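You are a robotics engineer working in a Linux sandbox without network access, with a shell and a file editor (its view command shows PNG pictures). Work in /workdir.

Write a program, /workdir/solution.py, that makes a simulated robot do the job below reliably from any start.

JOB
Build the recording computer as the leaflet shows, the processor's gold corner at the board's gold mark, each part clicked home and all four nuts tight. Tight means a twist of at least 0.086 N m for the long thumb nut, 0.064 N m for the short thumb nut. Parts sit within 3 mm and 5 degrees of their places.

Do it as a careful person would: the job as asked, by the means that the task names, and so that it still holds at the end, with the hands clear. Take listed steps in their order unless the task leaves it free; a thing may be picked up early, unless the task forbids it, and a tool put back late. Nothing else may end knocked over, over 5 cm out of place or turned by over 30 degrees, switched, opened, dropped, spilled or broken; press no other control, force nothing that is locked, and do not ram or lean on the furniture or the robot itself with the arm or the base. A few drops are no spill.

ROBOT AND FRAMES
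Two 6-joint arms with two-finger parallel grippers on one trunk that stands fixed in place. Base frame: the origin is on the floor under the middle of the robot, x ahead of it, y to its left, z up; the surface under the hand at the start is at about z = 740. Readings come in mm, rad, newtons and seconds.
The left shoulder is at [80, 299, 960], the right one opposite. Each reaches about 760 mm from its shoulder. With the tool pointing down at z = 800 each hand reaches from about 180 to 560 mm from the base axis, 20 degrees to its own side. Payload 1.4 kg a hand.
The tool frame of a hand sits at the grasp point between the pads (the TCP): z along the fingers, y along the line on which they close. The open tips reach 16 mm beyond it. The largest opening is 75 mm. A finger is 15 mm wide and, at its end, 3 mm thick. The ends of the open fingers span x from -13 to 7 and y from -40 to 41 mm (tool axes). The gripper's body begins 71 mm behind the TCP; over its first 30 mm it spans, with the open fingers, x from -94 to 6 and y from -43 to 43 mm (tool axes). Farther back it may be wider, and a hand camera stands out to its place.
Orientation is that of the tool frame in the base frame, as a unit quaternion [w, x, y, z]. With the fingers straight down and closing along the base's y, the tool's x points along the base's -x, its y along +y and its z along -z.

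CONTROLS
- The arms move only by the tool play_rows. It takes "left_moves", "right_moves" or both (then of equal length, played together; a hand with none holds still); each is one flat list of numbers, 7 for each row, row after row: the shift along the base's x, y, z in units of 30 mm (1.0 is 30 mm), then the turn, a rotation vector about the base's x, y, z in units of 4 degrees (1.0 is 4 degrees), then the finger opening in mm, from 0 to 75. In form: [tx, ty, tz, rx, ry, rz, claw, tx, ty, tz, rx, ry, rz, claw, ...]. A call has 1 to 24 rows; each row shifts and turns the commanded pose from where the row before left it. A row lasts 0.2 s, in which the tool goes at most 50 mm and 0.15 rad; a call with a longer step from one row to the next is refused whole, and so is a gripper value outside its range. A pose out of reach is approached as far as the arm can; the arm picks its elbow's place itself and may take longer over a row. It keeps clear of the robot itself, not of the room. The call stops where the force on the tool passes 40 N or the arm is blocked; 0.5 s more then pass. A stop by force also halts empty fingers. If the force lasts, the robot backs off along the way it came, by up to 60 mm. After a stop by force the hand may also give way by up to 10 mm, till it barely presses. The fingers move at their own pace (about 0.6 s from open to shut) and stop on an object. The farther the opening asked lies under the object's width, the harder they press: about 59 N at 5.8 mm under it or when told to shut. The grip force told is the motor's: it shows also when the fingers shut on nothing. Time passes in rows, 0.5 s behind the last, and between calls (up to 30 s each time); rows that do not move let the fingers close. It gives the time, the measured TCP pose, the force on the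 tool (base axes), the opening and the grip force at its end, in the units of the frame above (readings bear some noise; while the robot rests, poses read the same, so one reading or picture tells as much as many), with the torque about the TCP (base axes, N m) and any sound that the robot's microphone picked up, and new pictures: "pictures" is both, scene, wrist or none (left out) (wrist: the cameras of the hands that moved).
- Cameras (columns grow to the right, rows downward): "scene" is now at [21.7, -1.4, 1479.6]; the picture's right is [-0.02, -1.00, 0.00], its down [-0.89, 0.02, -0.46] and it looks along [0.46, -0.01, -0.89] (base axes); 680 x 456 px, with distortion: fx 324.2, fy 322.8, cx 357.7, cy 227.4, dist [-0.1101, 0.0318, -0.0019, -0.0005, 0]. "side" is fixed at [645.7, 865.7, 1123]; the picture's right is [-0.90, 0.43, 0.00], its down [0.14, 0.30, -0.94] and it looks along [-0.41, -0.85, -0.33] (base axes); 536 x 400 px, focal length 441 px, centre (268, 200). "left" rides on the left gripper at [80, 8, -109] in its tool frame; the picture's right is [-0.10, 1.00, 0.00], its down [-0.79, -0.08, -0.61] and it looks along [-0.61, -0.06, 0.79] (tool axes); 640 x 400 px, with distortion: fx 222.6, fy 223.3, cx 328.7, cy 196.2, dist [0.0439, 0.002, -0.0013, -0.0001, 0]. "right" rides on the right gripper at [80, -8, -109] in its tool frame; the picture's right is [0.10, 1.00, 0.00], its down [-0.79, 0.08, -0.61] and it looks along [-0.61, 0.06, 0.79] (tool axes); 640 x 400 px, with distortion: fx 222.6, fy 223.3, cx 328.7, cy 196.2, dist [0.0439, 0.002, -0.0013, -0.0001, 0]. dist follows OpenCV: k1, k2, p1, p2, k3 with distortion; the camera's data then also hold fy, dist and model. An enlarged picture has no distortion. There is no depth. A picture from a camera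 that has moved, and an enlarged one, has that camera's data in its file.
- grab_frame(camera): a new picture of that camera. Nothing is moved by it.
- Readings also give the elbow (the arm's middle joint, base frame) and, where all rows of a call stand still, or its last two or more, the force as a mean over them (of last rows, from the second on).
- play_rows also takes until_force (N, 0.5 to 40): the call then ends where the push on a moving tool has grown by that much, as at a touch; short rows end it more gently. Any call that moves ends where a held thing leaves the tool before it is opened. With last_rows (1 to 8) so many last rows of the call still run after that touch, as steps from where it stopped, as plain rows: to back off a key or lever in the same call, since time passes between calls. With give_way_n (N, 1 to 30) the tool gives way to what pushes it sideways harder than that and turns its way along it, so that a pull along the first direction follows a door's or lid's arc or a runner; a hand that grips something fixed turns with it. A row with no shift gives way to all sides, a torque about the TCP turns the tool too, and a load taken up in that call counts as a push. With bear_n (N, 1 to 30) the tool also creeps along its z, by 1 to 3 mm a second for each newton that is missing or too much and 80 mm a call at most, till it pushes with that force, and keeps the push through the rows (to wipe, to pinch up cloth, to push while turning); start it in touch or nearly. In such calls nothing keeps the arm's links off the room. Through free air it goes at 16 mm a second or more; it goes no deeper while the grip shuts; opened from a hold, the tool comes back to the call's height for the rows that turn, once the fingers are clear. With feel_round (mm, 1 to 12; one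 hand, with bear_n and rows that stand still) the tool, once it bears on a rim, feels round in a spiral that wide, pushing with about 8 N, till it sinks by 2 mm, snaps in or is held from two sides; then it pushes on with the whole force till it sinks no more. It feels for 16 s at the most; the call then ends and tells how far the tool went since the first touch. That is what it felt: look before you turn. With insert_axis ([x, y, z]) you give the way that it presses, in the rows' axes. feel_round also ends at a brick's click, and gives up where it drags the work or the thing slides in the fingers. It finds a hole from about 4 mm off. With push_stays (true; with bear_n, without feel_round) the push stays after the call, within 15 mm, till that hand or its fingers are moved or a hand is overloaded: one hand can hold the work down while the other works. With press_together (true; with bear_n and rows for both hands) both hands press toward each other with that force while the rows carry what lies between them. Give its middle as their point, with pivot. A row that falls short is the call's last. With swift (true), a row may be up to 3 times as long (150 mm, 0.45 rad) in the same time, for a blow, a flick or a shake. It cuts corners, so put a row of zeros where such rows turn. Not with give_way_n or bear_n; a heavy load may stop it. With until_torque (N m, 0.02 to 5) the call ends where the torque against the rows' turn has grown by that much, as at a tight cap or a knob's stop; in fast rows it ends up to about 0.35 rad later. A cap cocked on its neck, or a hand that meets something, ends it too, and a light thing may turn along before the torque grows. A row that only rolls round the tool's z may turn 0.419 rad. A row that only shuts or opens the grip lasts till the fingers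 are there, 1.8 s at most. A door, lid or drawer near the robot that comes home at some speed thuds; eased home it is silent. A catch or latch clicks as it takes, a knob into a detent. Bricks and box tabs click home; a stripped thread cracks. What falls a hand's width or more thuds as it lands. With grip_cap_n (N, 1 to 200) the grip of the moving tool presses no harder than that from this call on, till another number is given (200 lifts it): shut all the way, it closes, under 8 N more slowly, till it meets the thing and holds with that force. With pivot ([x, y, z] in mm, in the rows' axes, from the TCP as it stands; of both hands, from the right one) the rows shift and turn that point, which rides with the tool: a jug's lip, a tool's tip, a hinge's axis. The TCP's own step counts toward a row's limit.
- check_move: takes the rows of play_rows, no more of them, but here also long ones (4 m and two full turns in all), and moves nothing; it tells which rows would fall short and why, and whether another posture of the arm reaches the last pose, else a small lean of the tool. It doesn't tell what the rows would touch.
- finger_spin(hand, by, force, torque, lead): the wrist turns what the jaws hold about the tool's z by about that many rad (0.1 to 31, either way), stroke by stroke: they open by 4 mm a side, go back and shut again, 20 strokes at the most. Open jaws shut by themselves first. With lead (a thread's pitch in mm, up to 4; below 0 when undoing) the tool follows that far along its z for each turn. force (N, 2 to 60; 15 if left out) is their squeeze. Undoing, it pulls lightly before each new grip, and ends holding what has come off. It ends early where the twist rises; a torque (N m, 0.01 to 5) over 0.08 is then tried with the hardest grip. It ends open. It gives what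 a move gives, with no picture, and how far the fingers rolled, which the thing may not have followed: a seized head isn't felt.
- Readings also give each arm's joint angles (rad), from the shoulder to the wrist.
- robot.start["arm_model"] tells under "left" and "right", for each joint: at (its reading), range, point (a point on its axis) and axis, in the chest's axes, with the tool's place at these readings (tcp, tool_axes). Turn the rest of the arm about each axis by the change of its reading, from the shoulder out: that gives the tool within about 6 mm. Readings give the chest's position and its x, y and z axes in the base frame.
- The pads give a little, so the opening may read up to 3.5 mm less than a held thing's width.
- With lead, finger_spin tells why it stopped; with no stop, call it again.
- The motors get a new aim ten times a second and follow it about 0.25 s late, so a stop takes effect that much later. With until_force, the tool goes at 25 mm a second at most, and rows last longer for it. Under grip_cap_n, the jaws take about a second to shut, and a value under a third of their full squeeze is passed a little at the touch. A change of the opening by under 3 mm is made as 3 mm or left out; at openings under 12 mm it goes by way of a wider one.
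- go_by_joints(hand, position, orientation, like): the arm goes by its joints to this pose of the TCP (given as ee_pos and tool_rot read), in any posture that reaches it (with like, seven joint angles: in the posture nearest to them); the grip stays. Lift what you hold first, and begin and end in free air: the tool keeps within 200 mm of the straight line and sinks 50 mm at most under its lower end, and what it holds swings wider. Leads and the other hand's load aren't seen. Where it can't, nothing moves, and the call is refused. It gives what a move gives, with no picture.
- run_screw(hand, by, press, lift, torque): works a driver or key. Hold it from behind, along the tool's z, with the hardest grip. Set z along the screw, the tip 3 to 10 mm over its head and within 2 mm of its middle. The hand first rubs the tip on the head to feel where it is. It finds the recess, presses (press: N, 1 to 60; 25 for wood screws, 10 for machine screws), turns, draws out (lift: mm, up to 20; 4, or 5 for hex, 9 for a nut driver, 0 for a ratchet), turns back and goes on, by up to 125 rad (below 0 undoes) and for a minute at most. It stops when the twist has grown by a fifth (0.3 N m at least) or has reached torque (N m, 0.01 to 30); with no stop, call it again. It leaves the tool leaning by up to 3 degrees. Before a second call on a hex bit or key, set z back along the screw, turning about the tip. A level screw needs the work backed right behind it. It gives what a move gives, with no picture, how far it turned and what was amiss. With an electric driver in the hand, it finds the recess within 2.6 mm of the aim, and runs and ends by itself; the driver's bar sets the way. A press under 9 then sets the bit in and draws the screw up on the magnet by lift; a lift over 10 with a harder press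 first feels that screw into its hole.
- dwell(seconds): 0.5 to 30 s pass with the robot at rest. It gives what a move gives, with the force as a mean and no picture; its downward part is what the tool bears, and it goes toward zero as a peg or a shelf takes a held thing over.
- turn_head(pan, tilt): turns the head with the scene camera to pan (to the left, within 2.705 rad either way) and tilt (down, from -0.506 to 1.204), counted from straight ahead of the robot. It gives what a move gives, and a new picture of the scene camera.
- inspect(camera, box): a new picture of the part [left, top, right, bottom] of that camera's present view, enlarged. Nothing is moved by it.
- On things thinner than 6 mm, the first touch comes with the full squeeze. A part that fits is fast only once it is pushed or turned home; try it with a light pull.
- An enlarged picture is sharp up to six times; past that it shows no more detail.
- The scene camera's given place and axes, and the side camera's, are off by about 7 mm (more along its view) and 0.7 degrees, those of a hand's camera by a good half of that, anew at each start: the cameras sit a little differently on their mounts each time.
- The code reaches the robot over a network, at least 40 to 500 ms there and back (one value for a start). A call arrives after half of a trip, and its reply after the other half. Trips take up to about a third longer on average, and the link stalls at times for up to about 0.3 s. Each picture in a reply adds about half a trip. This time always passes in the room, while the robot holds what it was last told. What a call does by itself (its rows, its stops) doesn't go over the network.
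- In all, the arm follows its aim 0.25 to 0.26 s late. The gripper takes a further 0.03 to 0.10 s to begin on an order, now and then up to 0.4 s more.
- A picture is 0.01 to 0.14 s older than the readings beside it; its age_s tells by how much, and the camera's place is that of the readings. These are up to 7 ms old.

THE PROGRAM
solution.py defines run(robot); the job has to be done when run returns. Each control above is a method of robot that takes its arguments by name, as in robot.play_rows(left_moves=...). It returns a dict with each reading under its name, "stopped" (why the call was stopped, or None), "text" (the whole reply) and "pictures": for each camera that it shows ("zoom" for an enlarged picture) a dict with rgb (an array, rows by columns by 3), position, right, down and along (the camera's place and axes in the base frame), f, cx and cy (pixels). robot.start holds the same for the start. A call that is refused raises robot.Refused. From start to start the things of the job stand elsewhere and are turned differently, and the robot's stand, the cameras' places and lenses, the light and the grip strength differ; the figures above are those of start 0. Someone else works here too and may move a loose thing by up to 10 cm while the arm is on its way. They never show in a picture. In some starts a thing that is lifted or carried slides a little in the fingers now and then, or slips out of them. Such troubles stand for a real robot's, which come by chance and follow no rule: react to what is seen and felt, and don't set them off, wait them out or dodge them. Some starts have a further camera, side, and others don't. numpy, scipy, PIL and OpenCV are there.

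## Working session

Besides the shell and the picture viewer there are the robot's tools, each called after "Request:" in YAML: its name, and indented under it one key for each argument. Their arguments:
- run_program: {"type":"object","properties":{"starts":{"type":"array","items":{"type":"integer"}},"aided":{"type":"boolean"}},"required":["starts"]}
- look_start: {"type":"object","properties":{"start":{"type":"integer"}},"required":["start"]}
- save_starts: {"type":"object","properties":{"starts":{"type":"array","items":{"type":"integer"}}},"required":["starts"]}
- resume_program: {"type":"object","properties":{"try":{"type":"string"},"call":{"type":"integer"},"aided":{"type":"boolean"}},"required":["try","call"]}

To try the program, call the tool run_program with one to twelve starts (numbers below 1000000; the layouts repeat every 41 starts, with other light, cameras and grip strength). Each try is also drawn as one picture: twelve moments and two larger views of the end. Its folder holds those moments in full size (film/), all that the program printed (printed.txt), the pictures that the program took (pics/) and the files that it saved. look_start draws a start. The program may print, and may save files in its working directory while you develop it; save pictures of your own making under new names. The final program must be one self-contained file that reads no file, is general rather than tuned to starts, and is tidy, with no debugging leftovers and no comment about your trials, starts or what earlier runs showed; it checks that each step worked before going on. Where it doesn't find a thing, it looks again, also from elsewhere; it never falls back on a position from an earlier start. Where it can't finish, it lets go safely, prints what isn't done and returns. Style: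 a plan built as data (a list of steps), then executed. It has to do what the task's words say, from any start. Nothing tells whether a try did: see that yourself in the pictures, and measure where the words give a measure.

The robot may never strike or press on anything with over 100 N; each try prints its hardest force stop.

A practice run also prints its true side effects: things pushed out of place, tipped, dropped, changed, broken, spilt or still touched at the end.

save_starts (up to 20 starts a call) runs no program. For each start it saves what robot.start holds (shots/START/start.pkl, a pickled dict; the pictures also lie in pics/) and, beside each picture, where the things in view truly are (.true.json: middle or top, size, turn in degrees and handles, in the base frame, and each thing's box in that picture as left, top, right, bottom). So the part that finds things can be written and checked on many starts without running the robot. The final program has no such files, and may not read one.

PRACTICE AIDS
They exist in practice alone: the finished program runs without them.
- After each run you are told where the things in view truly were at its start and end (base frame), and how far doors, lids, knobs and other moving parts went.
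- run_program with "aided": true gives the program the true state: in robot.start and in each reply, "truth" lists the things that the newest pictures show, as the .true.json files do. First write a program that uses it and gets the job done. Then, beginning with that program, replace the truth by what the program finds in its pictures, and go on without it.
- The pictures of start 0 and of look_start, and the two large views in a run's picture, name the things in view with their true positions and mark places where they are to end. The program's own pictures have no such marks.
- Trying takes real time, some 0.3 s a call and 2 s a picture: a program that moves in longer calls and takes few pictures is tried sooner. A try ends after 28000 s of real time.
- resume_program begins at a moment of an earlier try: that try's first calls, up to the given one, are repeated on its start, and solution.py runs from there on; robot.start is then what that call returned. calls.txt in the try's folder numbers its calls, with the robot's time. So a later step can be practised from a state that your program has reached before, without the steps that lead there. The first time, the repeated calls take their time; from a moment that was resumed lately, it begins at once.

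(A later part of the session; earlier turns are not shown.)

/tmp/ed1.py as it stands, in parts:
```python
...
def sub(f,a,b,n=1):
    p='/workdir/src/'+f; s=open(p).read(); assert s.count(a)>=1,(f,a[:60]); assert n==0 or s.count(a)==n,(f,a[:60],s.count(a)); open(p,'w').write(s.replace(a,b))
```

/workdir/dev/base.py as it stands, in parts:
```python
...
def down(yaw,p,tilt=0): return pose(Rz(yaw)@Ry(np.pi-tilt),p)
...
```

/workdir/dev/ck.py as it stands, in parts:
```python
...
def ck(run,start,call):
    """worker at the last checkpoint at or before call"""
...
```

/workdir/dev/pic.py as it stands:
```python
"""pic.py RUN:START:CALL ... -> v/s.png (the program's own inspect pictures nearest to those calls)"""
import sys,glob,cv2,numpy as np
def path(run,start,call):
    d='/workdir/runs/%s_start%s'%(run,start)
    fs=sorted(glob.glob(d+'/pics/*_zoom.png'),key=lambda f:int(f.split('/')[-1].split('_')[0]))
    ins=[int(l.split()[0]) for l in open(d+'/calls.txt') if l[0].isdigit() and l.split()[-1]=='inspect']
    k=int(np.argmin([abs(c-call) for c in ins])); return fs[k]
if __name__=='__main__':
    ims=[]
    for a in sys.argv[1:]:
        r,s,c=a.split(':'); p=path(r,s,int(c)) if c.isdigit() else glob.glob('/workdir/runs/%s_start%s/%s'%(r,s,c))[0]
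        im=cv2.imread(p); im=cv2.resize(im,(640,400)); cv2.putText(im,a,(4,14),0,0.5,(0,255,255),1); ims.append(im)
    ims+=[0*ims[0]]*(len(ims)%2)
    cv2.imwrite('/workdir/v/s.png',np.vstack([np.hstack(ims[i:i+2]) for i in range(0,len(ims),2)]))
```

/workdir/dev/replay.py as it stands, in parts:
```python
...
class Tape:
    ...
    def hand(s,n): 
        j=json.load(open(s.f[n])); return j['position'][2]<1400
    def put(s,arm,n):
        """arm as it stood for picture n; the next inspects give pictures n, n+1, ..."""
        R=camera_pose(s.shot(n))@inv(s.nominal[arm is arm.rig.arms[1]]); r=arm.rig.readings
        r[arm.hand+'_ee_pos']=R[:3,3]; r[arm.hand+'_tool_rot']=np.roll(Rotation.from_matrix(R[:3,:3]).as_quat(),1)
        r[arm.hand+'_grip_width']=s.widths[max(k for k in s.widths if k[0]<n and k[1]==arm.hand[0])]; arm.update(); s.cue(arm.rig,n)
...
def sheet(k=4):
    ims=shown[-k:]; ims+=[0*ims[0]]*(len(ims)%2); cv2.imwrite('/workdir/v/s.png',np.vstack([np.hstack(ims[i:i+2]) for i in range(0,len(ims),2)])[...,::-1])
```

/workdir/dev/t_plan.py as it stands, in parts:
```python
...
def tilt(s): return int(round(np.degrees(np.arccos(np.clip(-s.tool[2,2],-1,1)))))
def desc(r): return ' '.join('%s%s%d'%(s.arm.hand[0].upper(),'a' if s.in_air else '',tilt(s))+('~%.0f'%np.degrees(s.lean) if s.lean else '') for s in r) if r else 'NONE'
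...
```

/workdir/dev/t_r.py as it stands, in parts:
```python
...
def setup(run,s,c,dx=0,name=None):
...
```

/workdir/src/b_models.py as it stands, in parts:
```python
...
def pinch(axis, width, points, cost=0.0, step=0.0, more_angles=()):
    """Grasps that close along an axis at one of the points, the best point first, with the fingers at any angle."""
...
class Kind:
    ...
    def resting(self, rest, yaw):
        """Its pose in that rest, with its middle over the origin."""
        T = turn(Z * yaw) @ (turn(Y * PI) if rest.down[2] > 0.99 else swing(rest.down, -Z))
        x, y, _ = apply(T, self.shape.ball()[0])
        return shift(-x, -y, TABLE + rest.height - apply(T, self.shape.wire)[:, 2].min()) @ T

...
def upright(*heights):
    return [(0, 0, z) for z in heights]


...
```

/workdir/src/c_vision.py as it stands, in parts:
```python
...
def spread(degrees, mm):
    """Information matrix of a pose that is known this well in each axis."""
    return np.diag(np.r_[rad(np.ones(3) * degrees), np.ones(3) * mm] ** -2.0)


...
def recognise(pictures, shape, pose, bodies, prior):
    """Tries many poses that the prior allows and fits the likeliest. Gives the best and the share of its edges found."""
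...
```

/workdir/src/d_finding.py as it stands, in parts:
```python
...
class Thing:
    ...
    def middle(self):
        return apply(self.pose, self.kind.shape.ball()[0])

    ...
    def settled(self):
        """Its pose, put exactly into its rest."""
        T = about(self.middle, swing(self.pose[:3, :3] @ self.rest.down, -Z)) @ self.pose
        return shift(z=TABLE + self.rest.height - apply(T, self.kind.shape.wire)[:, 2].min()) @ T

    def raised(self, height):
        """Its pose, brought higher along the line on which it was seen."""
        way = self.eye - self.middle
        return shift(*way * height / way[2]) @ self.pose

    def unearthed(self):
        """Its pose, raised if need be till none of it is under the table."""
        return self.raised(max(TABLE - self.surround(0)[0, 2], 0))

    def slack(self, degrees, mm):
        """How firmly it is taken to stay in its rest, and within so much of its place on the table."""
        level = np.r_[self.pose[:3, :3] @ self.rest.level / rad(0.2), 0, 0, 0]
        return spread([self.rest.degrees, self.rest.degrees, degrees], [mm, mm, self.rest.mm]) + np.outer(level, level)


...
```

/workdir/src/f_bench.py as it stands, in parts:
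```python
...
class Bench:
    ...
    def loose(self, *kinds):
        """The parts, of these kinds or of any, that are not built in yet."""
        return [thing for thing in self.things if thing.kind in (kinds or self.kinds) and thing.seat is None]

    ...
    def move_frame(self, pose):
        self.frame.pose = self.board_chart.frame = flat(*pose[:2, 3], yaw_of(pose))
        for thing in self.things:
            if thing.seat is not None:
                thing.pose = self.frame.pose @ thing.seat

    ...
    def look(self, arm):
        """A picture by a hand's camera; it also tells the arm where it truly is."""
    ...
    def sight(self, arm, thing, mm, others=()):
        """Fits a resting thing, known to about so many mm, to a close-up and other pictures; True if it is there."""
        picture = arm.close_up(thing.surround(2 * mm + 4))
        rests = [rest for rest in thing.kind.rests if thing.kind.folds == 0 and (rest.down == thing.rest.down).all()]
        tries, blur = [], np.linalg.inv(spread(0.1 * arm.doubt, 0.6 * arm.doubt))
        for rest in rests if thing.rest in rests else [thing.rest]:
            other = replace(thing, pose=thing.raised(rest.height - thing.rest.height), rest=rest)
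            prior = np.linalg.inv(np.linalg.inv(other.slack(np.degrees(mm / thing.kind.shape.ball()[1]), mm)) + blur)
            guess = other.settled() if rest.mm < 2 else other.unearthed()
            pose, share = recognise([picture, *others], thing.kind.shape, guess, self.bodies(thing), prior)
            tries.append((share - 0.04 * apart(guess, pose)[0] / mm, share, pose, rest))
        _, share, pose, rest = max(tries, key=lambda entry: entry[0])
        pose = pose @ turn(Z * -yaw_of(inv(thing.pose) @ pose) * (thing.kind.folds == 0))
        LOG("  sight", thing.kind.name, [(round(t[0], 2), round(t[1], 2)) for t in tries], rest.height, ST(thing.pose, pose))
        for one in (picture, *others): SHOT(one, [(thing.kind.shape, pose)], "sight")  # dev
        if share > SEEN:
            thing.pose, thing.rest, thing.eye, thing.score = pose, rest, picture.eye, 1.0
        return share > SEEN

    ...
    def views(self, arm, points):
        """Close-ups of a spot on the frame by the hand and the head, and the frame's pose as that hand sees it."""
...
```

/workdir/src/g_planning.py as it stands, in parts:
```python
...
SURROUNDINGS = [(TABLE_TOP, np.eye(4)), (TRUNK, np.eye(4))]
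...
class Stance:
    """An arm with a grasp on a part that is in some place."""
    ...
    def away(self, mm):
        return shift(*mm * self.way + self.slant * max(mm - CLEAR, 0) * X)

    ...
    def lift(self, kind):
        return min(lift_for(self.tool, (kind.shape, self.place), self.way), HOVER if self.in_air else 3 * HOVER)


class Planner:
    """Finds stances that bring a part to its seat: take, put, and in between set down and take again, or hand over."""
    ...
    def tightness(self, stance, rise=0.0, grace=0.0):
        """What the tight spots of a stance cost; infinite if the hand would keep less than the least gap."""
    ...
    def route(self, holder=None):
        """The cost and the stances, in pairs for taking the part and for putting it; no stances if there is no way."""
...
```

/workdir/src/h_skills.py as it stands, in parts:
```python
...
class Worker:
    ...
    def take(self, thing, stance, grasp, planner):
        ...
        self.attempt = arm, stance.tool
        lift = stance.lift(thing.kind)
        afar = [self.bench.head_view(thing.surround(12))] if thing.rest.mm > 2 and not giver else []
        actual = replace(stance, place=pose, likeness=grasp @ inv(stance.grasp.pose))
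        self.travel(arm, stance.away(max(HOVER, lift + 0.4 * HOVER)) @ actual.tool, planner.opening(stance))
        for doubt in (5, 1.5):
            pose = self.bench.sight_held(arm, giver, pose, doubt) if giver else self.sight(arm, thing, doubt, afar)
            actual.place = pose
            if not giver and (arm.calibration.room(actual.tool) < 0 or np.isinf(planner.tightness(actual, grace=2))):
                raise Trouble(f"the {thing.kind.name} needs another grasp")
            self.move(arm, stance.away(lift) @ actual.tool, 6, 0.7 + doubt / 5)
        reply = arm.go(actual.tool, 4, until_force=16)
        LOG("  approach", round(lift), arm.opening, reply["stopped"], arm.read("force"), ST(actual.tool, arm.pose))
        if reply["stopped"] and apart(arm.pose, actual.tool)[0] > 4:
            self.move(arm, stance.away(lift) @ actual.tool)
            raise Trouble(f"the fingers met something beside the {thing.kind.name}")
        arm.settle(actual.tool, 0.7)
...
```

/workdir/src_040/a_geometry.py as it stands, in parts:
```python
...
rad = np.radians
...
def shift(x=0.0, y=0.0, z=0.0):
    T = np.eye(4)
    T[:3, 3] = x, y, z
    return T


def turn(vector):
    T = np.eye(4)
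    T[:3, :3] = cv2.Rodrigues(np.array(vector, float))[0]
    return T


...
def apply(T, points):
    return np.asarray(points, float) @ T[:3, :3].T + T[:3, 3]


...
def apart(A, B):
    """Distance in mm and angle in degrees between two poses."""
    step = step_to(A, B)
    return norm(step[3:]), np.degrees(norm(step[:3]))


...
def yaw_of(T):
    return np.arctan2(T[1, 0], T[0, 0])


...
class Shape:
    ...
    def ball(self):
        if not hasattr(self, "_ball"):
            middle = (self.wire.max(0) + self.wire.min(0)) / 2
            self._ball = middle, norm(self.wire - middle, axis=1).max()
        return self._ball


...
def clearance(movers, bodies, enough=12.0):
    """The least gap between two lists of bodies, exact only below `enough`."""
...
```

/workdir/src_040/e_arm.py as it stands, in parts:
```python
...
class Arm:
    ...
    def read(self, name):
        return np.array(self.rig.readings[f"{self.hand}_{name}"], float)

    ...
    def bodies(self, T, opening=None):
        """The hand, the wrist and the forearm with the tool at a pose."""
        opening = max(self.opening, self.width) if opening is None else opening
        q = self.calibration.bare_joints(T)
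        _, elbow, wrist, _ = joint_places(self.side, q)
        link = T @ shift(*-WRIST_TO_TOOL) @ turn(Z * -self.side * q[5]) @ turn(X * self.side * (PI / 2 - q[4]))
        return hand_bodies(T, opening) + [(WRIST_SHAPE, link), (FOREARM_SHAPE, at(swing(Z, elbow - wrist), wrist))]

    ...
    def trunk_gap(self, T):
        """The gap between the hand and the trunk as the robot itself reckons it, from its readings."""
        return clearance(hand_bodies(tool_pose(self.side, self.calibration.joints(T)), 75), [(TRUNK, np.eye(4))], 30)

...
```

```bash
cd /workdir/dev; grep -n "def trunk_gap" -A8 ../src/e_arm.py; grep -n "def room" -A8 ../src/e_arm.py ../src/a_geometry.py | cut -c1-170; cat > x1.py <<'E'
from t_r import *
w,step=setup('040','32','935',36); b=w.bench
t=b.loose(SHORT_NUT)[0]
for dy in (0,-50,-110,-160,60,150):
  pose=shift(0,dy)@t.pose; rows=[]
  for arm in w.rig.arms:
    G=list(pinch(Y,20,upright(10,12.5),0,0,np.arange(0,360,5)))
    L=np.array([turn(Z*a) for a in rad(np.arange(0,360,5))])
    for g in G:
        tools=pose@L@g.pose
        if tools[0,2,2]>-0.2: continue
        room=arm.calibration.room(tools)
        for k in np.flatnonzero(room>0.04):
            T=tools[k]; tg=arm.trunk_gap(T)
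            if tg>-6 and room[k]<0.5:
                s=Stance(arm,g,pose,L[k],slant=0.8); tg2=s.trunk_gap(42); top=arm.calibration.room(s.away(42)@T)
                gap=clearance(arm.bodies(T,26),SURROUNDINGS[:1],5)
                if gap>1: rows.append((round(tg2,1),round(tg,1),arm.hand[0],tilt(s),'yaw %.0f'%np.degrees(np.arctan2(-T[0,1],T[1,1])),'room %.2f %.2f'%(room[k],top),apply(g.pose,[.7,0,12]).round(1)[2]))
  print(pose[:3,3].round()); [print('  ',*r) for r in sorted(set(rows),reverse=True)[:4]]; sys.stdout.flush()
E
timeout 550 python x1.py
```

```text
210:    def trunk_gap(self, T):
211-        """The gap between the hand and the trunk as the robot itself reckons it, from its readings."""
212-        return clearance(hand_bodies(tool_pose(self.side, self.calibration.joints(T)), 75), [(TRUNK, np.eye(4))], 30)
213-
214-    def update(self):
215-        self.calibration.moved(joints_for(self.side, self.reading))
216-        if self.held:
217-            self.held.pose = self.pose @ self.hold
218-
../src/e_arm.py:45:def room_of(q):
../src/e_arm.py-46-    """How far joint angles are from the limits and the singular poses, even if the arm has to stretch a few mm more."""
../src/e_arm.py-47-    half = (q[..., 2] - ELBOW_BEND) / 2
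../src/e_arm.py-48-    stretch = half - np.arccos(np.minimum(np.cos(half) + 0.007, 1))
../src/e_arm.py-49-    return np.min([np.minimum(q - LOWEST, HIGHEST - q).min(-1), HIGHEST[3] - q[..., 3] - stretch,
../src/e_arm.py-50-                   1.2 - abs(q[..., 4] - PI / 2), 1.4 * half - 0.105], axis=0)
../src/e_arm.py-51-
../src/e_arm.py-52-
../src/e_arm.py-53-def fold(side, q, T):
--
../src/e_arm.py:110:    def room(self, T):
../src/e_arm.py-111-        """The room that the joints have left when the tool truly is at these poses."""
../src/e_arm.py-112-        bare = self.bare_joints(T)
../src/e_arm.py-113-        read = bare - self.state[6:12] - self.state[12:18] * (0, 8, 5.5, 0, 0, 0)
../src/e_arm.py-114-        wrist = T[..., :3, 3] - T[..., :3, :3] @ WRIST_TO_TOOL
../src/e_arm.py-115-        room = np.array(np.min([room_of(read), room_of(bare), (wrist[..., 0] - 100) / 400], axis=0))
../src/e_arm.py-116-        bent = (room > 0) & (bare[..., 2] > 2.1)
../src/e_arm.py-117-        room[bent] = np.minimum(room[bent], fold(self.side, bare[bent], T[bent]) / 200)
../src/e_arm.py-118-        return room[()]
===== screw on short nut 2 @935/1922 cpu480
[ 191. -308.  760.]
   2.5 5.9 r 41 yaw -30 room 0.26 0.23 10.0
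   1.9 6.1 r 44 yaw -30 room 0.28 0.38 10.0
   1.9 4.9 r 40 yaw -30 room 0.26 0.23 10.0
   1.3 4.4 r 39 yaw -30 room 0.25 0.46 10.0
[ 191. -358.  760.]
   3.5 7.0 r 44 yaw -30 room 0.33 0.40 10.0
   2.8 5.9 r 41 yaw -30 room 0.49 0.38 10.0
   1.8 6.0 r 44 yaw -30 room 0.49 0.31 10.0
   1.7 5.3 r 40 yaw -30 room 0.50 0.39 10.0
[ 191. -418.  760.]
   19.8 20.5 r 54 yaw -29 room 0.31 0.20 10.0
   18.8 21.2 r 50 yaw -29 room 0.32 0.26 10.0
   18.6 19.1 r 52 yaw -29 room 0.28 0.26 10.0
   18.0 21.9 r 45 yaw -30 room 0.33 0.31 10.0
[ 191. -468.  760.]
   30 30 r 54 yaw -32 room 0.48 0.36 12.5
   30 30 r 54 yaw -32 room 0.48 0.35 10.0
   30 30 r 44 yaw -31 room 0.49 0.31 12.5
   30 30 r 44 yaw -31 room 0.49 0.30 10.0
[ 191. -248.  760.]
   2.1 5.7 r 41 yaw -30 room 0.21 0.19 10.0
   1.7 4.6 r 40 yaw -30 room 0.22 0.21 10.0
   1.6 6.2 r 44 yaw -30 room 0.30 0.44 10.0
   1.1 4.2 r 39 yaw -30 room 0.24 0.24 10.0
[ 191. -158.  760.]
   2.1 5.7 r 41 yaw -30 room 0.37 0.35 10.0
   1.7 6.4 r 44 yaw -30 room 0.49 0.53 10.0
   1.7 4.9 r 40 yaw -30 room 0.41 0.40 10.0
   1.1 4.2 r 39 yaw -30 room 0.45 0.44 10.0
```

```bash
cd /workdir/dev; grep -o "short thumb nut[^;]*" ../runs/040_start32/truth.txt | sort | uniq -c | sort -rn | head -4; cat > x1.py <<'E'
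from t_r import *
w,step=setup('040','32','935',36); b=w.bench
t=b.loose(SHORT_NUT)[0]
pose=t.pose; rows=[]; obst=Planner(b,t,pose,0).obstacles
for arm in w.rig.arms:
    for z in (7.5,10,12.5):
     for ang in np.arange(0,360,4):
      for deep in (0,2.5):
        g=list(pinch(Y,20,upright(z),0,0,[ang]))[24]; g.pose=g.pose@shift(z=-deep)
        A=np.arange(0,360,5); L=np.array([turn(Z*a) for a in rad(A)])
        tools=pose@L@g.pose
        room=np.where(tools[:,2,2]<-0.2,arm.calibration.room(tools),0)
        for k in np.flatnonzero(room>0.04):
            T=tools[k]; tg=arm.trunk_gap(T)
            if tg>-2:
                s=Stance(arm,g,pose,L[k],slant=0.8); tg2=s.trunk_gap(42); top=arm.calibration.room(s.away(42)@T)
                gap=clearance(arm.bodies(T,26),obst,5)
                rows.append((round(tg2,1),round(tg,1),arm.hand[0],tilt(s),'ang',ang,'spin',A[k],'z',z,'deep',deep,'room %.2f %.2f gap %.1f'%(room[k],top,gap),[round(arm.trunk_gap(s.away(m)@T),1) for m in (12,24,42)]))
[print('  ',*r) for r in sorted(rows,reverse=True)[:25]]
E
timeout 550 python x1.py
```

```text
   1093 short thumb nut [182.0, -307.0, 758.0] y75.0 t0
    794 short thumb nut [181.0, -362.0, 758.0] y-174.0 t0
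    172 short thumb nut [253.0, 260.0, 841.0] y-110.0 t0
     17 short thumb nut [260.0, -163.0, 748.0] y-172.0 t0
===== screw on short nut 2 @935/1922 cpu480
   21.0 21.5 r 71 ang 336 spin 140 z 7.5 deep 2.5 room 0.16 0.01 gap -59.2 [np.float64(21.8), np.float64(21.1), np.float64(21.0)]
   20.8 22.4 r 72 ang 336 spin 135 z 7.5 deep 2.5 room 0.13 -0.00 gap -61.2 [np.float64(20.8), np.float64(23.4), np.float64(21.9)]
   20.7 21.2 r 75 ang 340 spin 135 z 7.5 deep 2.5 room 0.08 -0.06 gap -70.2 [np.float64(20.7), np.float64(24.7), np.float64(22.4)]
   20.6 21.2 r 75 ang 340 spin 135 z 7.5 deep 0 room 0.09 -0.05 gap -70.9 [np.float64(20.7), np.float64(24.7), np.float64(20.6)]
   20.5 23.3 r 74 ang 340 spin 140 z 7.5 deep 2.5 room 0.10 -0.04 gap -69.1 [np.float64(21.8), np.float64(22.2), np.float64(20.5)]
   20.5 22.0 r 68 ang 332 spin 140 z 7.5 deep 2.5 room 0.21 0.07 gap -49.0 [np.float64(21.9), np.float64(20.6), np.float64(20.5)]
   20.3 20.3 r 72 ang 336 spin 135 z 7.5 deep 0 room 0.14 0.00 gap -62.0 [np.float64(20.8), np.float64(23.5), np.float64(20.3)]
   20.2 20.4 r 75 ang 340 spin 135 z 10 deep 2.5 room 0.09 -0.05 gap -70.3 [np.float64(20.7), np.float64(24.1), np.float64(20.2)]
   19.9 20.2 r 74 ang 336 spin 130 z 7.5 deep 2.5 room 0.11 -0.03 gap -63.3 [np.float64(19.9), np.float64(25.8), np.float64(23.0)]
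   19.8 20.2 r 74 ang 336 spin 130 z 7.5 deep 0 room 0.12 -0.02 gap -64.0 [np.float64(19.8), np.float64(26.0), np.float64(21.4)]
   19.7 21.0 r 74 ang 340 spin 140 z 7.5 deep 0 room 0.11 -0.03 gap -69.8 [np.float64(21.8), np.float64(22.3), np.float64(19.7)]
   19.7 20.5 r 72 ang 336 spin 135 z 10 deep 2.5 room 0.14 0.00 gap -61.2 [np.float64(20.7), np.float64(22.9), np.float64(19.7)]
   19.4 22.1 r 77 ang 344 spin 140 z 7.5 deep 0 room 0.05 -0.08 gap -79.3 [np.float64(21.7), np.float64(22.9), np.float64(19.4)]
   19.3 20.4 r 71 ang 336 spin 140 z 7.5 deep 0 room 0.17 0.02 gap -60.0 [np.float64(21.8), np.float64(21.0), np.float64(19.3)]
   19.2 21.1 r 74 ang 340 spin 140 z 10 deep 2.5 room 0.11 -0.03 gap -69.1 [np.float64(21.7), np.float64(21.7), np.float64(19.2)]
   19.2 19.2 r 74 ang 336 spin 130 z 10 deep 2.5 room 0.12 -0.02 gap -63.4 [np.float64(19.8), np.float64(25.4), np.float64(20.8)]
   19.2 19.2 r 74 ang 336 spin 130 z 10 deep 0 room 0.13 -0.01 gap -64.1 [np.float64(19.8), np.float64(25.7), np.float64(19.2)]
   19.0 19.0 r 76 ang 340 spin 130 z 7.5 deep 0 room 0.07 -0.07 gap -72.0 [np.float64(19.8), np.float64(26.7), np.float64(21.7)]
   18.9 18.9 r 76 ang 340 spin 130 z 7.5 deep 2.5 room 0.06 -0.08 gap -71.4 [np.float64(19.8), np.float64(27.1), np.float64(23.4)]
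   18.8 19.3 r 78 ang 344 spin 135 z 10 deep 0 room 0.04 -0.09 gap -79.6 [np.float64(20.6), np.float64(23.8), np.float64(18.8)]
   18.8 19.3 r 71 ang 336 spin 140 z 10 deep 2.5 room 0.16 0.02 gap -59.2 [np.float64(21.8), np.float64(20.5), np.float64(18.8)]
   18.7 21.4 r 77 ang 344 spin 140 z 10 deep 2.5 room 0.05 -0.08 gap -78.8 [np.float64(21.6), np.float64(22.3), np.float64(18.7)]
   18.6 18.6 r 68 ang 332 spin 140 z 7.5 deep 0 room 0.22 0.08 gap -50.0 [np.float64(21.2), np.float64(20.5), np.float64(19.0)]
   18.5 18.6 r 78 ang 344 spin 135 z 12.5 deep 2.5 room 0.04 -0.09 gap -79.1 [np.float64(20.6), np.float64(23.9), np.float64(18.5)]
   18.4 24.6 r 66 ang 332 spin 145 z 7.5 deep 2.5 room 0.23 0.09 gap -46.3 [np.float64(22.2), np.float64(18.4), np.float64(19.2)]
```

```bash
cd /workdir; for k in short long; do grep -h "sight $k nut" runs/040_start*/log.txt | sed 's/\[[^(].*//; s/sight//' | awk '{$1="";print}' | grep -o "([0-9.]*))" | tr -d '()' | sort -n | awk '{a[NR]=$1} END{for(i=1;i<=20;i++) printf "%s ", a[int(i*NR/20)]; print NR}'; done; grep -h "sight short nut" runs/040_start32/log.txt | head -12 | cut -c1-120; cd dev; python pic.py "040:32:o*search.jpg" "040:32:o0939*sight.jpg" "040:32:o0940*sight.jpg" >/dev/null; ls ../runs/040_start32/o*search* ../runs/040_start32/o09[34]*
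```

```text
0.36 0.38 0.39 0.41 0.45 0.47 0.51 0.6 0.61 0.68 0.83 0.84 0.85 0.86 0.87 0.88 0.88 0.89 0.92 0.94 128
0.23 0.35 0.37 0.38 0.4 0.41 0.42 0.43 0.5 0.72 0.75 0.76 0.77 0.79 0.8 0.81 0.81 0.83 0.84 0.87 99
  sight short nut [((0.6), (0.62)), ((0.63), (0.63))] 10 [-0.6 -1.1 -3.0|-0.2 -1.0 -0.0]
  sight short nut [((0.54), (0.68)), ((0.65), (0.69))] 10 [-0.3 -0.7 -2.1|-1.9 -5.1 0.0]
  sight short nut [((0.41), (0.53)), ((0.73), (0.79))] 10 [-4.2 -5.8 25.3|3.1 6.0 -0.0]
  sight short nut [((0.3), (0.47)), ((0.32), (0.44))] 10 [-0.0 4.8 0.6|-3.7 2.0 0.2]
  sight short nut [((0.81), (0.85)), ((0.89), (0.89))] 10 [-0.0 -0.1 0.0|-0.2 0.5 0.0]
  sight short nut [((0.54), (0.56)), ((0.83), (0.84))] 10 [-0.0 0.1 -0.0|0.4 -0.0 -0.1]
  sight short nut [((0.91), (0.91)), ((0.45), (0.48))] 0 [0.0 0.1 -0.0|-0.2 -0.2 -0.2]
  sight short nut [((0.89), (0.9)), ((0.4), (0.43))] 0 [-0.0 0.0 0.0|-0.1 -0.2 -0.1]
  sight short nut [((0.58), (0.6)), ((0.61), (0.62))] 10 [0.2 0.3 0.4|-0.4 -1.4 0.1]
  sight short nut [((0.56), (0.6)), ((0.64), (0.64))] 10 [0.0 0.0 -0.8|-0.1 0.3 -0.1]
  sight short nut [((0.57), (0.6)), ((0.61), (0.61))] 10 [0.0 0.0 0.3|0.4 0.4 -0.0]
  sight short nut [((0.58), (0.61)), ((0.61), (0.61))] 10 [0.1 0.2 0.3|0.1 0.4 0.0]
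../runs/040_start32/o0059_2search.jpg
../runs/040_start32/o0934_5measure.jpg
../runs/040_start32/o0934_6measure.jpg
../runs/040_start32/o0940_7sight.jpg
../runs/040_start32/o0944_8sight.jpg
../runs/040_start32/o0948_9sight.jpgTraceback (most recent call last):
  File "/workdir/dev/pic.py", line 11, in <module>
    r,s,c=a.split(':'); p=path(r,s,int(c)) if c.isdigit() else glob.glob('/workdir/runs/%s_start%s/%s'%(r,s,c))[0]
                                                               ~~~~~~~~~~~~~~~~~~~~~~~~~~~~~~~~~~~~~~~~~~~~~~~~^^^
IndexError: list index out of range
```

View /workdir/v/s.png

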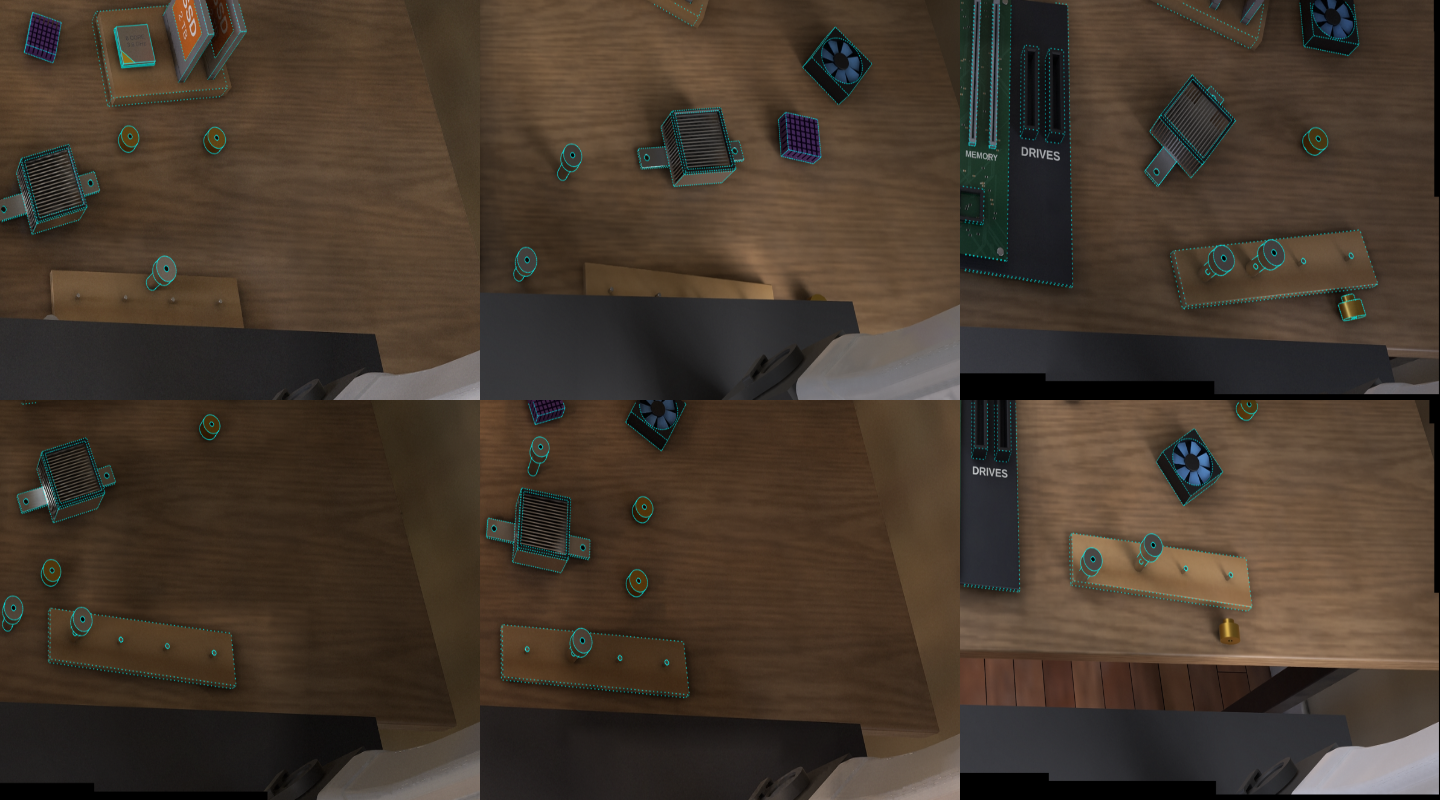

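```bash
cd /workdir; python - <<'E'
import glob,re,collections
H=collections.defaultdict(list)
for f in glob.glob('runs/03[6-9]_start*/log.txt')+glob.glob('runs/040_start*/log.txt'):
    L=open(f).read().split('\n')
    for i,l in enumerate(L):
        m=re.match(r'  sight (.*?) \[(\(.*\))\] ',l)
        if m:
            v=max(eval(m[2]))[1]; H[m[1]].append(v)
            if 'nut' in m[1] and v<0.72: print(f[5:16],l[8:70],'|',L[i+1][:50])
import numpy as np
for k,v in H.items(): print(k,len(v),np.percentile(v,[0,2,5,10,25,50,90]).round(2))
E
```

```text
Traceback (most recent call last):
  File "<stdin>", line 8, in <module>
TypeError: 'float' object is not subscriptable
```

```bash
cd /workdir; python - <<'E'
import glob,re,collections
H=collections.defaultdict(list)
for f in glob.glob('runs/03[8-9]_start*/log.txt')+glob.glob('runs/040_start*/log.txt'):
    L=open(f).read().split('\n')
    for i,l in enumerate(L):
        m=re.match(r'  sight (.*?) \[(\(\(.*\))\] ',l)
        if m:
            v=max(eval('['+m[2]+']'))[1]; H[m[1]].append(v)
            if 'nut' in m[1] and v<0.72: print(f[5:16],l[8:64],'|',L[i+1][:40])
import numpy as np
for k,v in H.items(): print(k,len(v),np.percentile(v,[0,2,5,10,25,50,90]).round(2))
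E
```

```text
039_start27 long nut [((0.48), (0.49)), ((0.22), (0.26))] 0 [0.1 -0. |   approach 15 34 [0.7 0.2 0.9] [0.0 -0.1
039_start27 short nut [((0.45), (0.56)), ((0.6), (0.63))] 10 [0.1 0. | TROUBLE Trouble the short nut cannot be 
039_start27 short nut [((0.63), (0.65)), ((0.63), (0.64))] 10 [-0.1  | TROUBLE Trouble the short nut cannot be 
039_start27 short nut [((0.64), (0.65)), ((0.62), (0.63))] 0 [0.1 0. | TROUBLE Trouble the short nut cannot be 
039_start27 short nut [((0.11), (0.21)), ((0.1), (0.18))] 0 [-0.1 -0 |   stray short nut []
039_start27 short nut [((0.35), (0.44)), ((0.49), (0.5))] 10 [0.0 -0 |   look right 1.0 5 27 True [-0.0 -0.0 0.
039_start3/ short nut [((0.49), (0.52)), ((0.19), (0.26))] 0 [0.0 -0 |   look right 1.1 5 16 True [-0.0 -0.0 0.
039_start3/ short nut [((0.47), (0.48)), ((0.44), (0.46))] 0 [-0.6 - |   approach 20 28 [ 1.6 -0.6  5.7] [0.3 0
039_start3/ short nut [((0.47), (0.5)), ((0.47), (0.49))] 10 [0.0 -0 |   look left 0.8 5 104 True [-0.1 0.1 0.1
039_start3/ short nut [((0.48), (0.51)), ((0.45), (0.48))] 0 [-0.0 0 |   approach 20 34 [-1.7  2.5  4.8] [-0.1 
039_start3/ short nut [((0.38), (0.4)), ((0.34), (0.38))] 0 [0.0 -0. |   seek short nut ((0.82), '[-36.0 84.5 3
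039_start28 long nut [((0.7), (0.7)), ((0.39), (0.42))] 0 [-0.0 0.0  |   look right 1.0 5 59 True [0.0 0.0 -0.1
039_start28 long nut [((0.67), (0.67)), ((0.36), (0.38))] 0 [-0.1 0. |   approach 16 34 [-0.3 -0.7  1.4] [-0.2 
039_start24 long nut [((0.06), (0.23)), ((-0.03), (0.03))] 0 [0.1 0. |   stray long nut [(0.55), (0.24), (0.21)
039_start24 short nut [((-0.05), (0.02)), ((-0.04), (0.01))] 10 [-0. |   seek short nut ((0.89), '[-0.0 0.0 8.6
039_start23 long nut [((0.03), (0.13)), ((0.22), (0.29))] 10 [0.0 -0 |   stray long nut [(0.29), (0.3), (0.24),
039_start23 long nut [((0.0), 0.0)] 1.012053059033974 [0.0 0.0 0.0|0 |   sight long nut [((0.0), 0.0)] 1.012053
039_start23 long nut [((0.0), 0.0)] 1.012053059033974 [0.0 0.0 0.0|0 |   stray long nut [(0.56), (0.49), (0.43)
039_start29 short nut [((0.13), (0.23)), ((0.33), (0.37))] 10 [-1.0  |   seek short nut ((0.88), '[108.4 -23.0 
039_start25 long nut [((0.25), (0.28)), ((0.16), (0.22))] 0 [2.2 -7. |   stray long nut [(0.4), (0.26), (0.46),
039_start25 long nut [((0.65), (0.7)), ((0.63), (0.69))] 0 [0.0 0.5  | TROUBLE Trouble the long nut cannot be b
040_start23 long nut [((-0.0), (0.11)), ((0.14), (0.17))] 10 [1.5 -0 |   stray long nut []
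040_start23 long nut [((0.42), (0.48))] 33.50819306803544 [-4.0 -2.6 |   look left 1.7 5 107 True [-0.1 0.1 -0.
040_start23 long nut [((0.41), (0.46))] 33.50819306803544 [-0.5 4.6  |   approach 21 28 [-0.1  0.1  1.2] [-0.2 
040_start32 short nut [((0.6), (0.62)), ((0.63), (0.63))] 10 [-0.6 - |  travel left 38 [ 215.  560. 1000.] tilt
040_start32 short nut [((0.54), (0.68)), ((0.65), (0.69))] 10 [-0.3  | ===== seat the processor @69/138 cpu62
040_start32 long nut [((0.33), (0.41)), ((0.2), (0.33))] 0 [0.1 0.1  |   stray long nut [(0.18), (0.19), (0.22)
040_start32 long nut [((0.36), (0.38))] 23.62532352441258 [-0.1 0.0  |   sight long nut [((0.24), (0.31))] 23.6
040_start32 long nut [((0.24), (0.31))] 23.62532352441258 [-4.9 -0.9 |   stray long nut [(0.61), (0.33), (0.61)
040_start32 long nut [((0.24), (0.26)), ((0.25), (0.28))] 10 [-2.3 1 |   stray long nut [(0.38)] ((0.38), array
040_start32 short nut [((0.3), (0.47)), ((0.32), (0.44))] 10 [-0.0 4 |   seek short nut ((0.88), '[-132.2 5.6 1
040_start32 short nut [((0.58), (0.6)), ((0.61), (0.62))] 10 [0.2 0. | TROUBLE Trouble the short nut cannot be 
040_start32 short nut [((0.56), (0.6)), ((0.64), (0.64))] 10 [0.0 0. | TROUBLE Trouble the short nut cannot be 
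040_start32 short nut [((0.57), (0.6)), ((0.61), (0.61))] 10 [0.0 0. | TROUBLE Trouble the short nut cannot be 
040_start32 short nut [((0.58), (0.61)), ((0.61), (0.61))] 10 [0.1 0 | TROUBLE Trouble the short nut cannot be 
processor 68 [0.   0.45 0.75 0.77 0.78 0.81 0.87]
heat sink 51 [0.14 0.2  0.5  0.71 0.74 0.76 0.82]
long nut 105 [0.   0.17 0.28 0.47 0.75 0.8  0.85]
fan 49 [0.1  0.76 0.82 0.84 0.86 0.89 0.95]
memory stick 192 [0.   0.6  0.75 0.76 0.78 0.8  0.84]
chip cooler 47 [0.04 0.76 0.82 0.83 0.85 0.87 0.92]
graphics card 49 [0.13 0.39 0.53 0.61 0.68 0.74 0.79]
sound card 63 [0.49 0.54 0.58 0.61 0.66 0.7  0.79]
short nut 146 [0.01 0.4  0.5  0.64 0.8  0.86 0.91]
drive 95 [0.6  0.65 0.66 0.67 0.74 0.79 0.88]
```

```bash
cd /workdir; cat > /tmp/e3.py <<'E'
exec(open('/tmp/ed1.py').read())
sub('d_finding.py','''    def slack(self, degrees, mm):''','''    def variants(self, turned):
        """How it may lie, for all that was seen. A nut may be on the pin board or beside it, or else turned in any way."""
        if self.kind.folds or not turned and self.rest not in self.kind.rests:
            return [] if turned else [self]
        if not turned:
            return [replace(self, pose=self.raised(rest.height - self.rest.height), rest=rest)
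                    for rest in self.kind.rests if (rest.down == self.rest.down).all()]
        things = [replace(self, pose=self.kind.resting(rest, yaw), rest=rest) for rest in self.kind.rests
                  for yaw in rad(np.arange(0, 360 if abs(rest.down[2]) < 0.9 else 1, 45))]
        return [replace(thing, pose=shift(*(self.raised(thing.middle[2] - self.middle[2]) @ inv(self.pose) @ shift(*self.middle))[:2, 3])
                        @ thing.pose) for thing in things]

    def slack(self, degrees, mm):''')
sub('d_finding.py','''        return [replace(thing, pose=shift(*(self.raised(thing.middle[2] - self.middle[2]) @ inv(self.pose) @ shift(*self.middle))[:2, 3])
                        @ thing.pose) for thing in things]
''','''        places = [self.middle + self.lift(thing.middle[2] - self.middle[2]) for thing in things]
        return [replace(thing, pose=shift(x, y) @ thing.pose) for thing, (x, y, _) in zip(things, places)]
''')
sub('d_finding.py','''    def raised(self, height):
        """Its pose, brought higher along the line on which it was seen."""
        way = self.eye - self.middle
        return shift(*way * height / way[2]) @ self.pose
''','''    def lift(self, height):
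        """The shift that brings it higher along the line on which it was seen."""
        way = self.eye - self.middle
        return way * height / way[2]

    def raised(self, height):
        return shift(*self.lift(height)) @ self.pose
''')
s=open('/workdir/src/f_bench.py').read()
a=s.index("        rests = [rest for rest in thing.kind.rests if thing.kind.folds == 0"); b=s.index("        LOG(\"  sight\"")
s=s[:a]+'''        tries, blur = [], np.linalg.inv(spread(0.1 * arm.doubt, 0.6 * arm.doubt))
        for turned in (False, True):
            for other in thing.variants(turned):
                prior = np.linalg.inv(np.linalg.inv(other.slack(np.degrees(mm / thing.kind.shape.ball()[1]), mm)) + blur)
                guess = other.settled() if other.rest.mm < 2 else other.unearthed()
                pose, share = recognise([picture, *others], thing.kind.shape, guess, self.bodies(thing), prior)
                pose = pose @ turn(Z * -yaw_of(inv(guess) @ pose) * (thing.kind.folds == 0))
                tries.append((share - 0.04 * (apart(guess, pose)[0] / mm + turned), share, pose, other.rest))
            _, share, pose, rest = max(tries, key=lambda entry: entry[0])
            if not 0.3 < share < 0.74:
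                break
            mm = 5
'''+s[b:]
s=s.replace("[(round(t[0], 2), round(t[1], 2)) for t in tries], rest.height,","[(round(t[0], 2), round(t[1], 2)) for t in sorted(tries, key=lambda t: -t[0])[:3]], len(tries), rest.down, rest.height,")
open('/workdir/src/f_bench.py','w').write(s)
sub('h_skills.py','''            if not giver and (arm.calibration.room(actual.tool) < 0 or np.isinf(planner.tightness(actual, grace=2))):''',
'''            if not giver and (apart(actual.tool, stance.tool)[1] > 35 or arm.calibration.room(actual.tool) < 0
                              or np.isinf(planner.tightness(actual, grace=2))):''')
E
python /tmp/e3.py; cat dev/replay.py
```

```text
"""offline replay of the pictures of a run"""
from ck import *
import json,glob
from t_plan import desc,tilt
class Tape:
    def __init__(s,run,start):
        s.d='/workdir/runs/%s_start%s'%(run,start)
        fs=sorted(glob.glob(s.d+'/pics/*_zoom.json'),key=lambda f:int(f.split('/')[-1].split('_')[0]))
        ins=[int(l.split()[0]) for l in open(s.d+'/calls.txt') if l[0].isdigit() and l.split()[-1]=='inspect']
        s.f=dict(zip(ins,fs)); s.widths={}
        for l in open(s.d+'/plays.txt'): v=l.split(); s.widths[int(v[0]),v[2]]=float(v[-1][1:])
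        class F: pass
        F.start=pickle.load(open('/workdir/shots/%d/start.pkl'%int(start),'rb')); s.nominal=[a.mount for a in Rig(F).arms]
    def shot(s,n):
        j=json.load(open(s.f[n])); j['rgb']=cv2.imread(s.f[n][:-5]+'.png')[...,::-1].copy(); return j
    def hand(s,n): 
        j=json.load(open(s.f[n])); return j['position'][2]<1400
    def put(s,arm,n):
        """arm as it stood for picture n; the next inspects give pictures n, n+1, ..."""
        R=camera_pose(s.shot(n))@inv(s.nominal[arm is arm.rig.arms[1]]); r=arm.rig.readings
        r[arm.hand+'_ee_pos']=R[:3,3]; r[arm.hand+'_tool_rot']=np.roll(Rotation.from_matrix(R[:3,:3]).as_quat(),1)
        r[arm.hand+'_grip_width']=s.widths[max(k for k in s.widths if k[0]<n and k[1]==arm.hand[0])]; arm.update(); s.cue(arm.rig,n)
    def cue(s,rig,n):
        todo=[k for k in sorted(s.f) if k>=n]
        def inspect(camera,box):
            k=next(k for k in todo if s.hand(k)==(camera!='scene')); todo.remove(k); return s.shot(k)
        rig.inspect=inspect
import f_bench,h_skills,d_finding
def say(*a): print(*[str(x).replace('np.float64','') for x in a])
shown=[]
for m in (f_bench,h_skills,d_finding): m.LOG=say; m.SHOT=lambda p,b,n: shown.append(cv2.resize(draw(p,b),(640,400)))
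def sheet(k=4):
    ims=shown[-k:]; ims+=[0*ims[0]]*(len(ims)%2); cv2.imwrite('/workdir/v/s.png',np.vstack([np.hstack(ims[i:i+2]) for i in range(0,len(ims),2)])[...,::-1])
```

```bash
cd /workdir/dev; sed -i "s#open('/workdir/shots/%d/start.pkl'%int(start),'rb')#open('/workdir/shots/0/start.pkl','rb')#" replay.py; cat > x1.py <<'E'
from replay import *
for run,s,c0,c in (('040',32,935,938),):
    w,step=ck(run,s,c0); tape=Tape(run,s); b=w.bench; t=b.loose(SHORT_NUT)[0]; arm=w.rig.arms[0]
    ks=[k for k in sorted(tape.f) if k>c0][:3]; print(ks)
    tape.put(arm,ks[0]); b.look(arm); b.look(arm); t0=time.time(); print(b.sight(arm,t,5),t.middle,t.rest,time.time()-t0)
    p=Planner(b,t,shift(36)@b.frame.pose@step.seat,step.rise); b.move_frame(shift(36)@b.frame.pose); p=Planner(b,t,b.frame.pose@step.seat,step.rise); cost,r=p.route(); print(cost,desc(r))
sheet(1)
E
timeout 550 python x1.py
```

```text
===== screw on short nut 2 @935/1922 cpu480
[938, 939, 940]
  look left 2.4 7  128 True [-0.1 -0.1 -0.3|-0.6 -1.0 -0.7]
  look left 0.4 5  130 True [0.1 0.1 0.0|-0.1 0.2 -0.3]
  sight short nut [((0.81), (0.85)), ((0.61), (0.62)), ((0.61), (0.67))] 22 [-0. -0. -1.] 10 [111.3 -30.1 -109.2|-9.9 1.6 -10.0]
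True [ 180.7  -306.28  758.54] Rest(down=array([-0., -0., -1.]), height=10, degrees=0.5, mm=0.5, rare=False, level=(0, 0, 0)) 7.440655469894409
3.1958487682330157 R30 R30 L0 L0
```

```bash
cd /workdir; python - <<'E'
import glob,re,collections
rows=collections.defaultdict(list)
for f in sorted(glob.glob('runs/039_start*/log.txt')+glob.glob('runs/040_start*/log.txt')):
    t=open(f).read()
    for blk in t.split('===== ')[1:]:
        name=re.sub(r' ?\d* @.*','',blk.split('\n')[0]); r=re.findall(r'route \S+ (\[.*\])',blk)
        if not r or 'nut' in name: continue
        n=len(re.findall(r'travel .*\n(?:  look.*\n)+  views.*\n  hold',blk)); tilt=int(re.sub(r'\D','',eval(r[-1])[-1]))
        rows[name,tilt//15*15].append((n,f[6:16].replace('_start',':').rstrip('/')))
for k in sorted(rows): v=rows[k]; print(k,len(v),dict(collections.Counter(min(n,6) for n,_ in v)),[f'{s}x{n}' for n,s in v if n>3])
E
```

```text
('click in drive', 0) 19 {1: 18, 2: 1} []
('click in drive', 15) 10 {1: 9, 4: 1} ['40:37x4']
('click in drive', 30) 6 {2: 1, 1: 5} []
('click in drive', 45) 6 {1: 6} []
('click in drive', 60) 4 {1: 4} []
('click in memory stick', 0) 33 {1: 31, 2: 2} []
('click in memory stick', 15) 45 {1: 43, 2: 2} []
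('click in memory stick', 30) 13 {0: 1, 1: 8, 6: 3, 2: 1} ['40:33x6', '40:34x9', '40:38x6']
('click in the chip cooler', 0) 13 {1: 13} []
('click in the chip cooler', 15) 4 {1: 4} []
('click in the chip cooler', 30) 3 {2: 1, 1: 2} []
('click in the chip cooler', 45) 3 {6: 1, 1: 2} ['39:22x9']
('click in the fan', 0) 4 {1: 4} []
('click in the fan', 15) 9 {1: 6, 2: 3} []
('click in the fan', 30) 8 {2: 3, 1: 3, 3: 1, 6: 1} ['40:31x9']
('click in the fan', 45) 2 {1: 2} []
('click in the graphics card', 0) 16 {1: 15, 2: 1} []
('click in the graphics card', 15) 3 {1: 3} []
('click in the graphics card', 30) 3 {1: 2, 0: 1} []
('click in the sound card', 0) 5 {1: 4, 2: 1} []
('click in the sound card', 15) 11 {1: 10, 6: 1} ['39:27x24']
('click in the sound card', 30) 4 {1: 4} []
('click in the sound card', 45) 1 {1: 1} []
('seat the heat sink', 0) 4 {1: 4} []
('seat the heat sink', 15) 11 {1: 11} []
('seat the heat sink', 30) 7 {1: 7} []
('seat the heat sink', 45) 1 {1: 1} []
('seat the processor', 0) 10 {1: 8, 2: 2} []
('seat the processor', 15) 8 {1: 7, 2: 1} []
('seat the processor', 30) 4 {1: 4} []
('seat the processor', 45) 1 {1: 1} []
```

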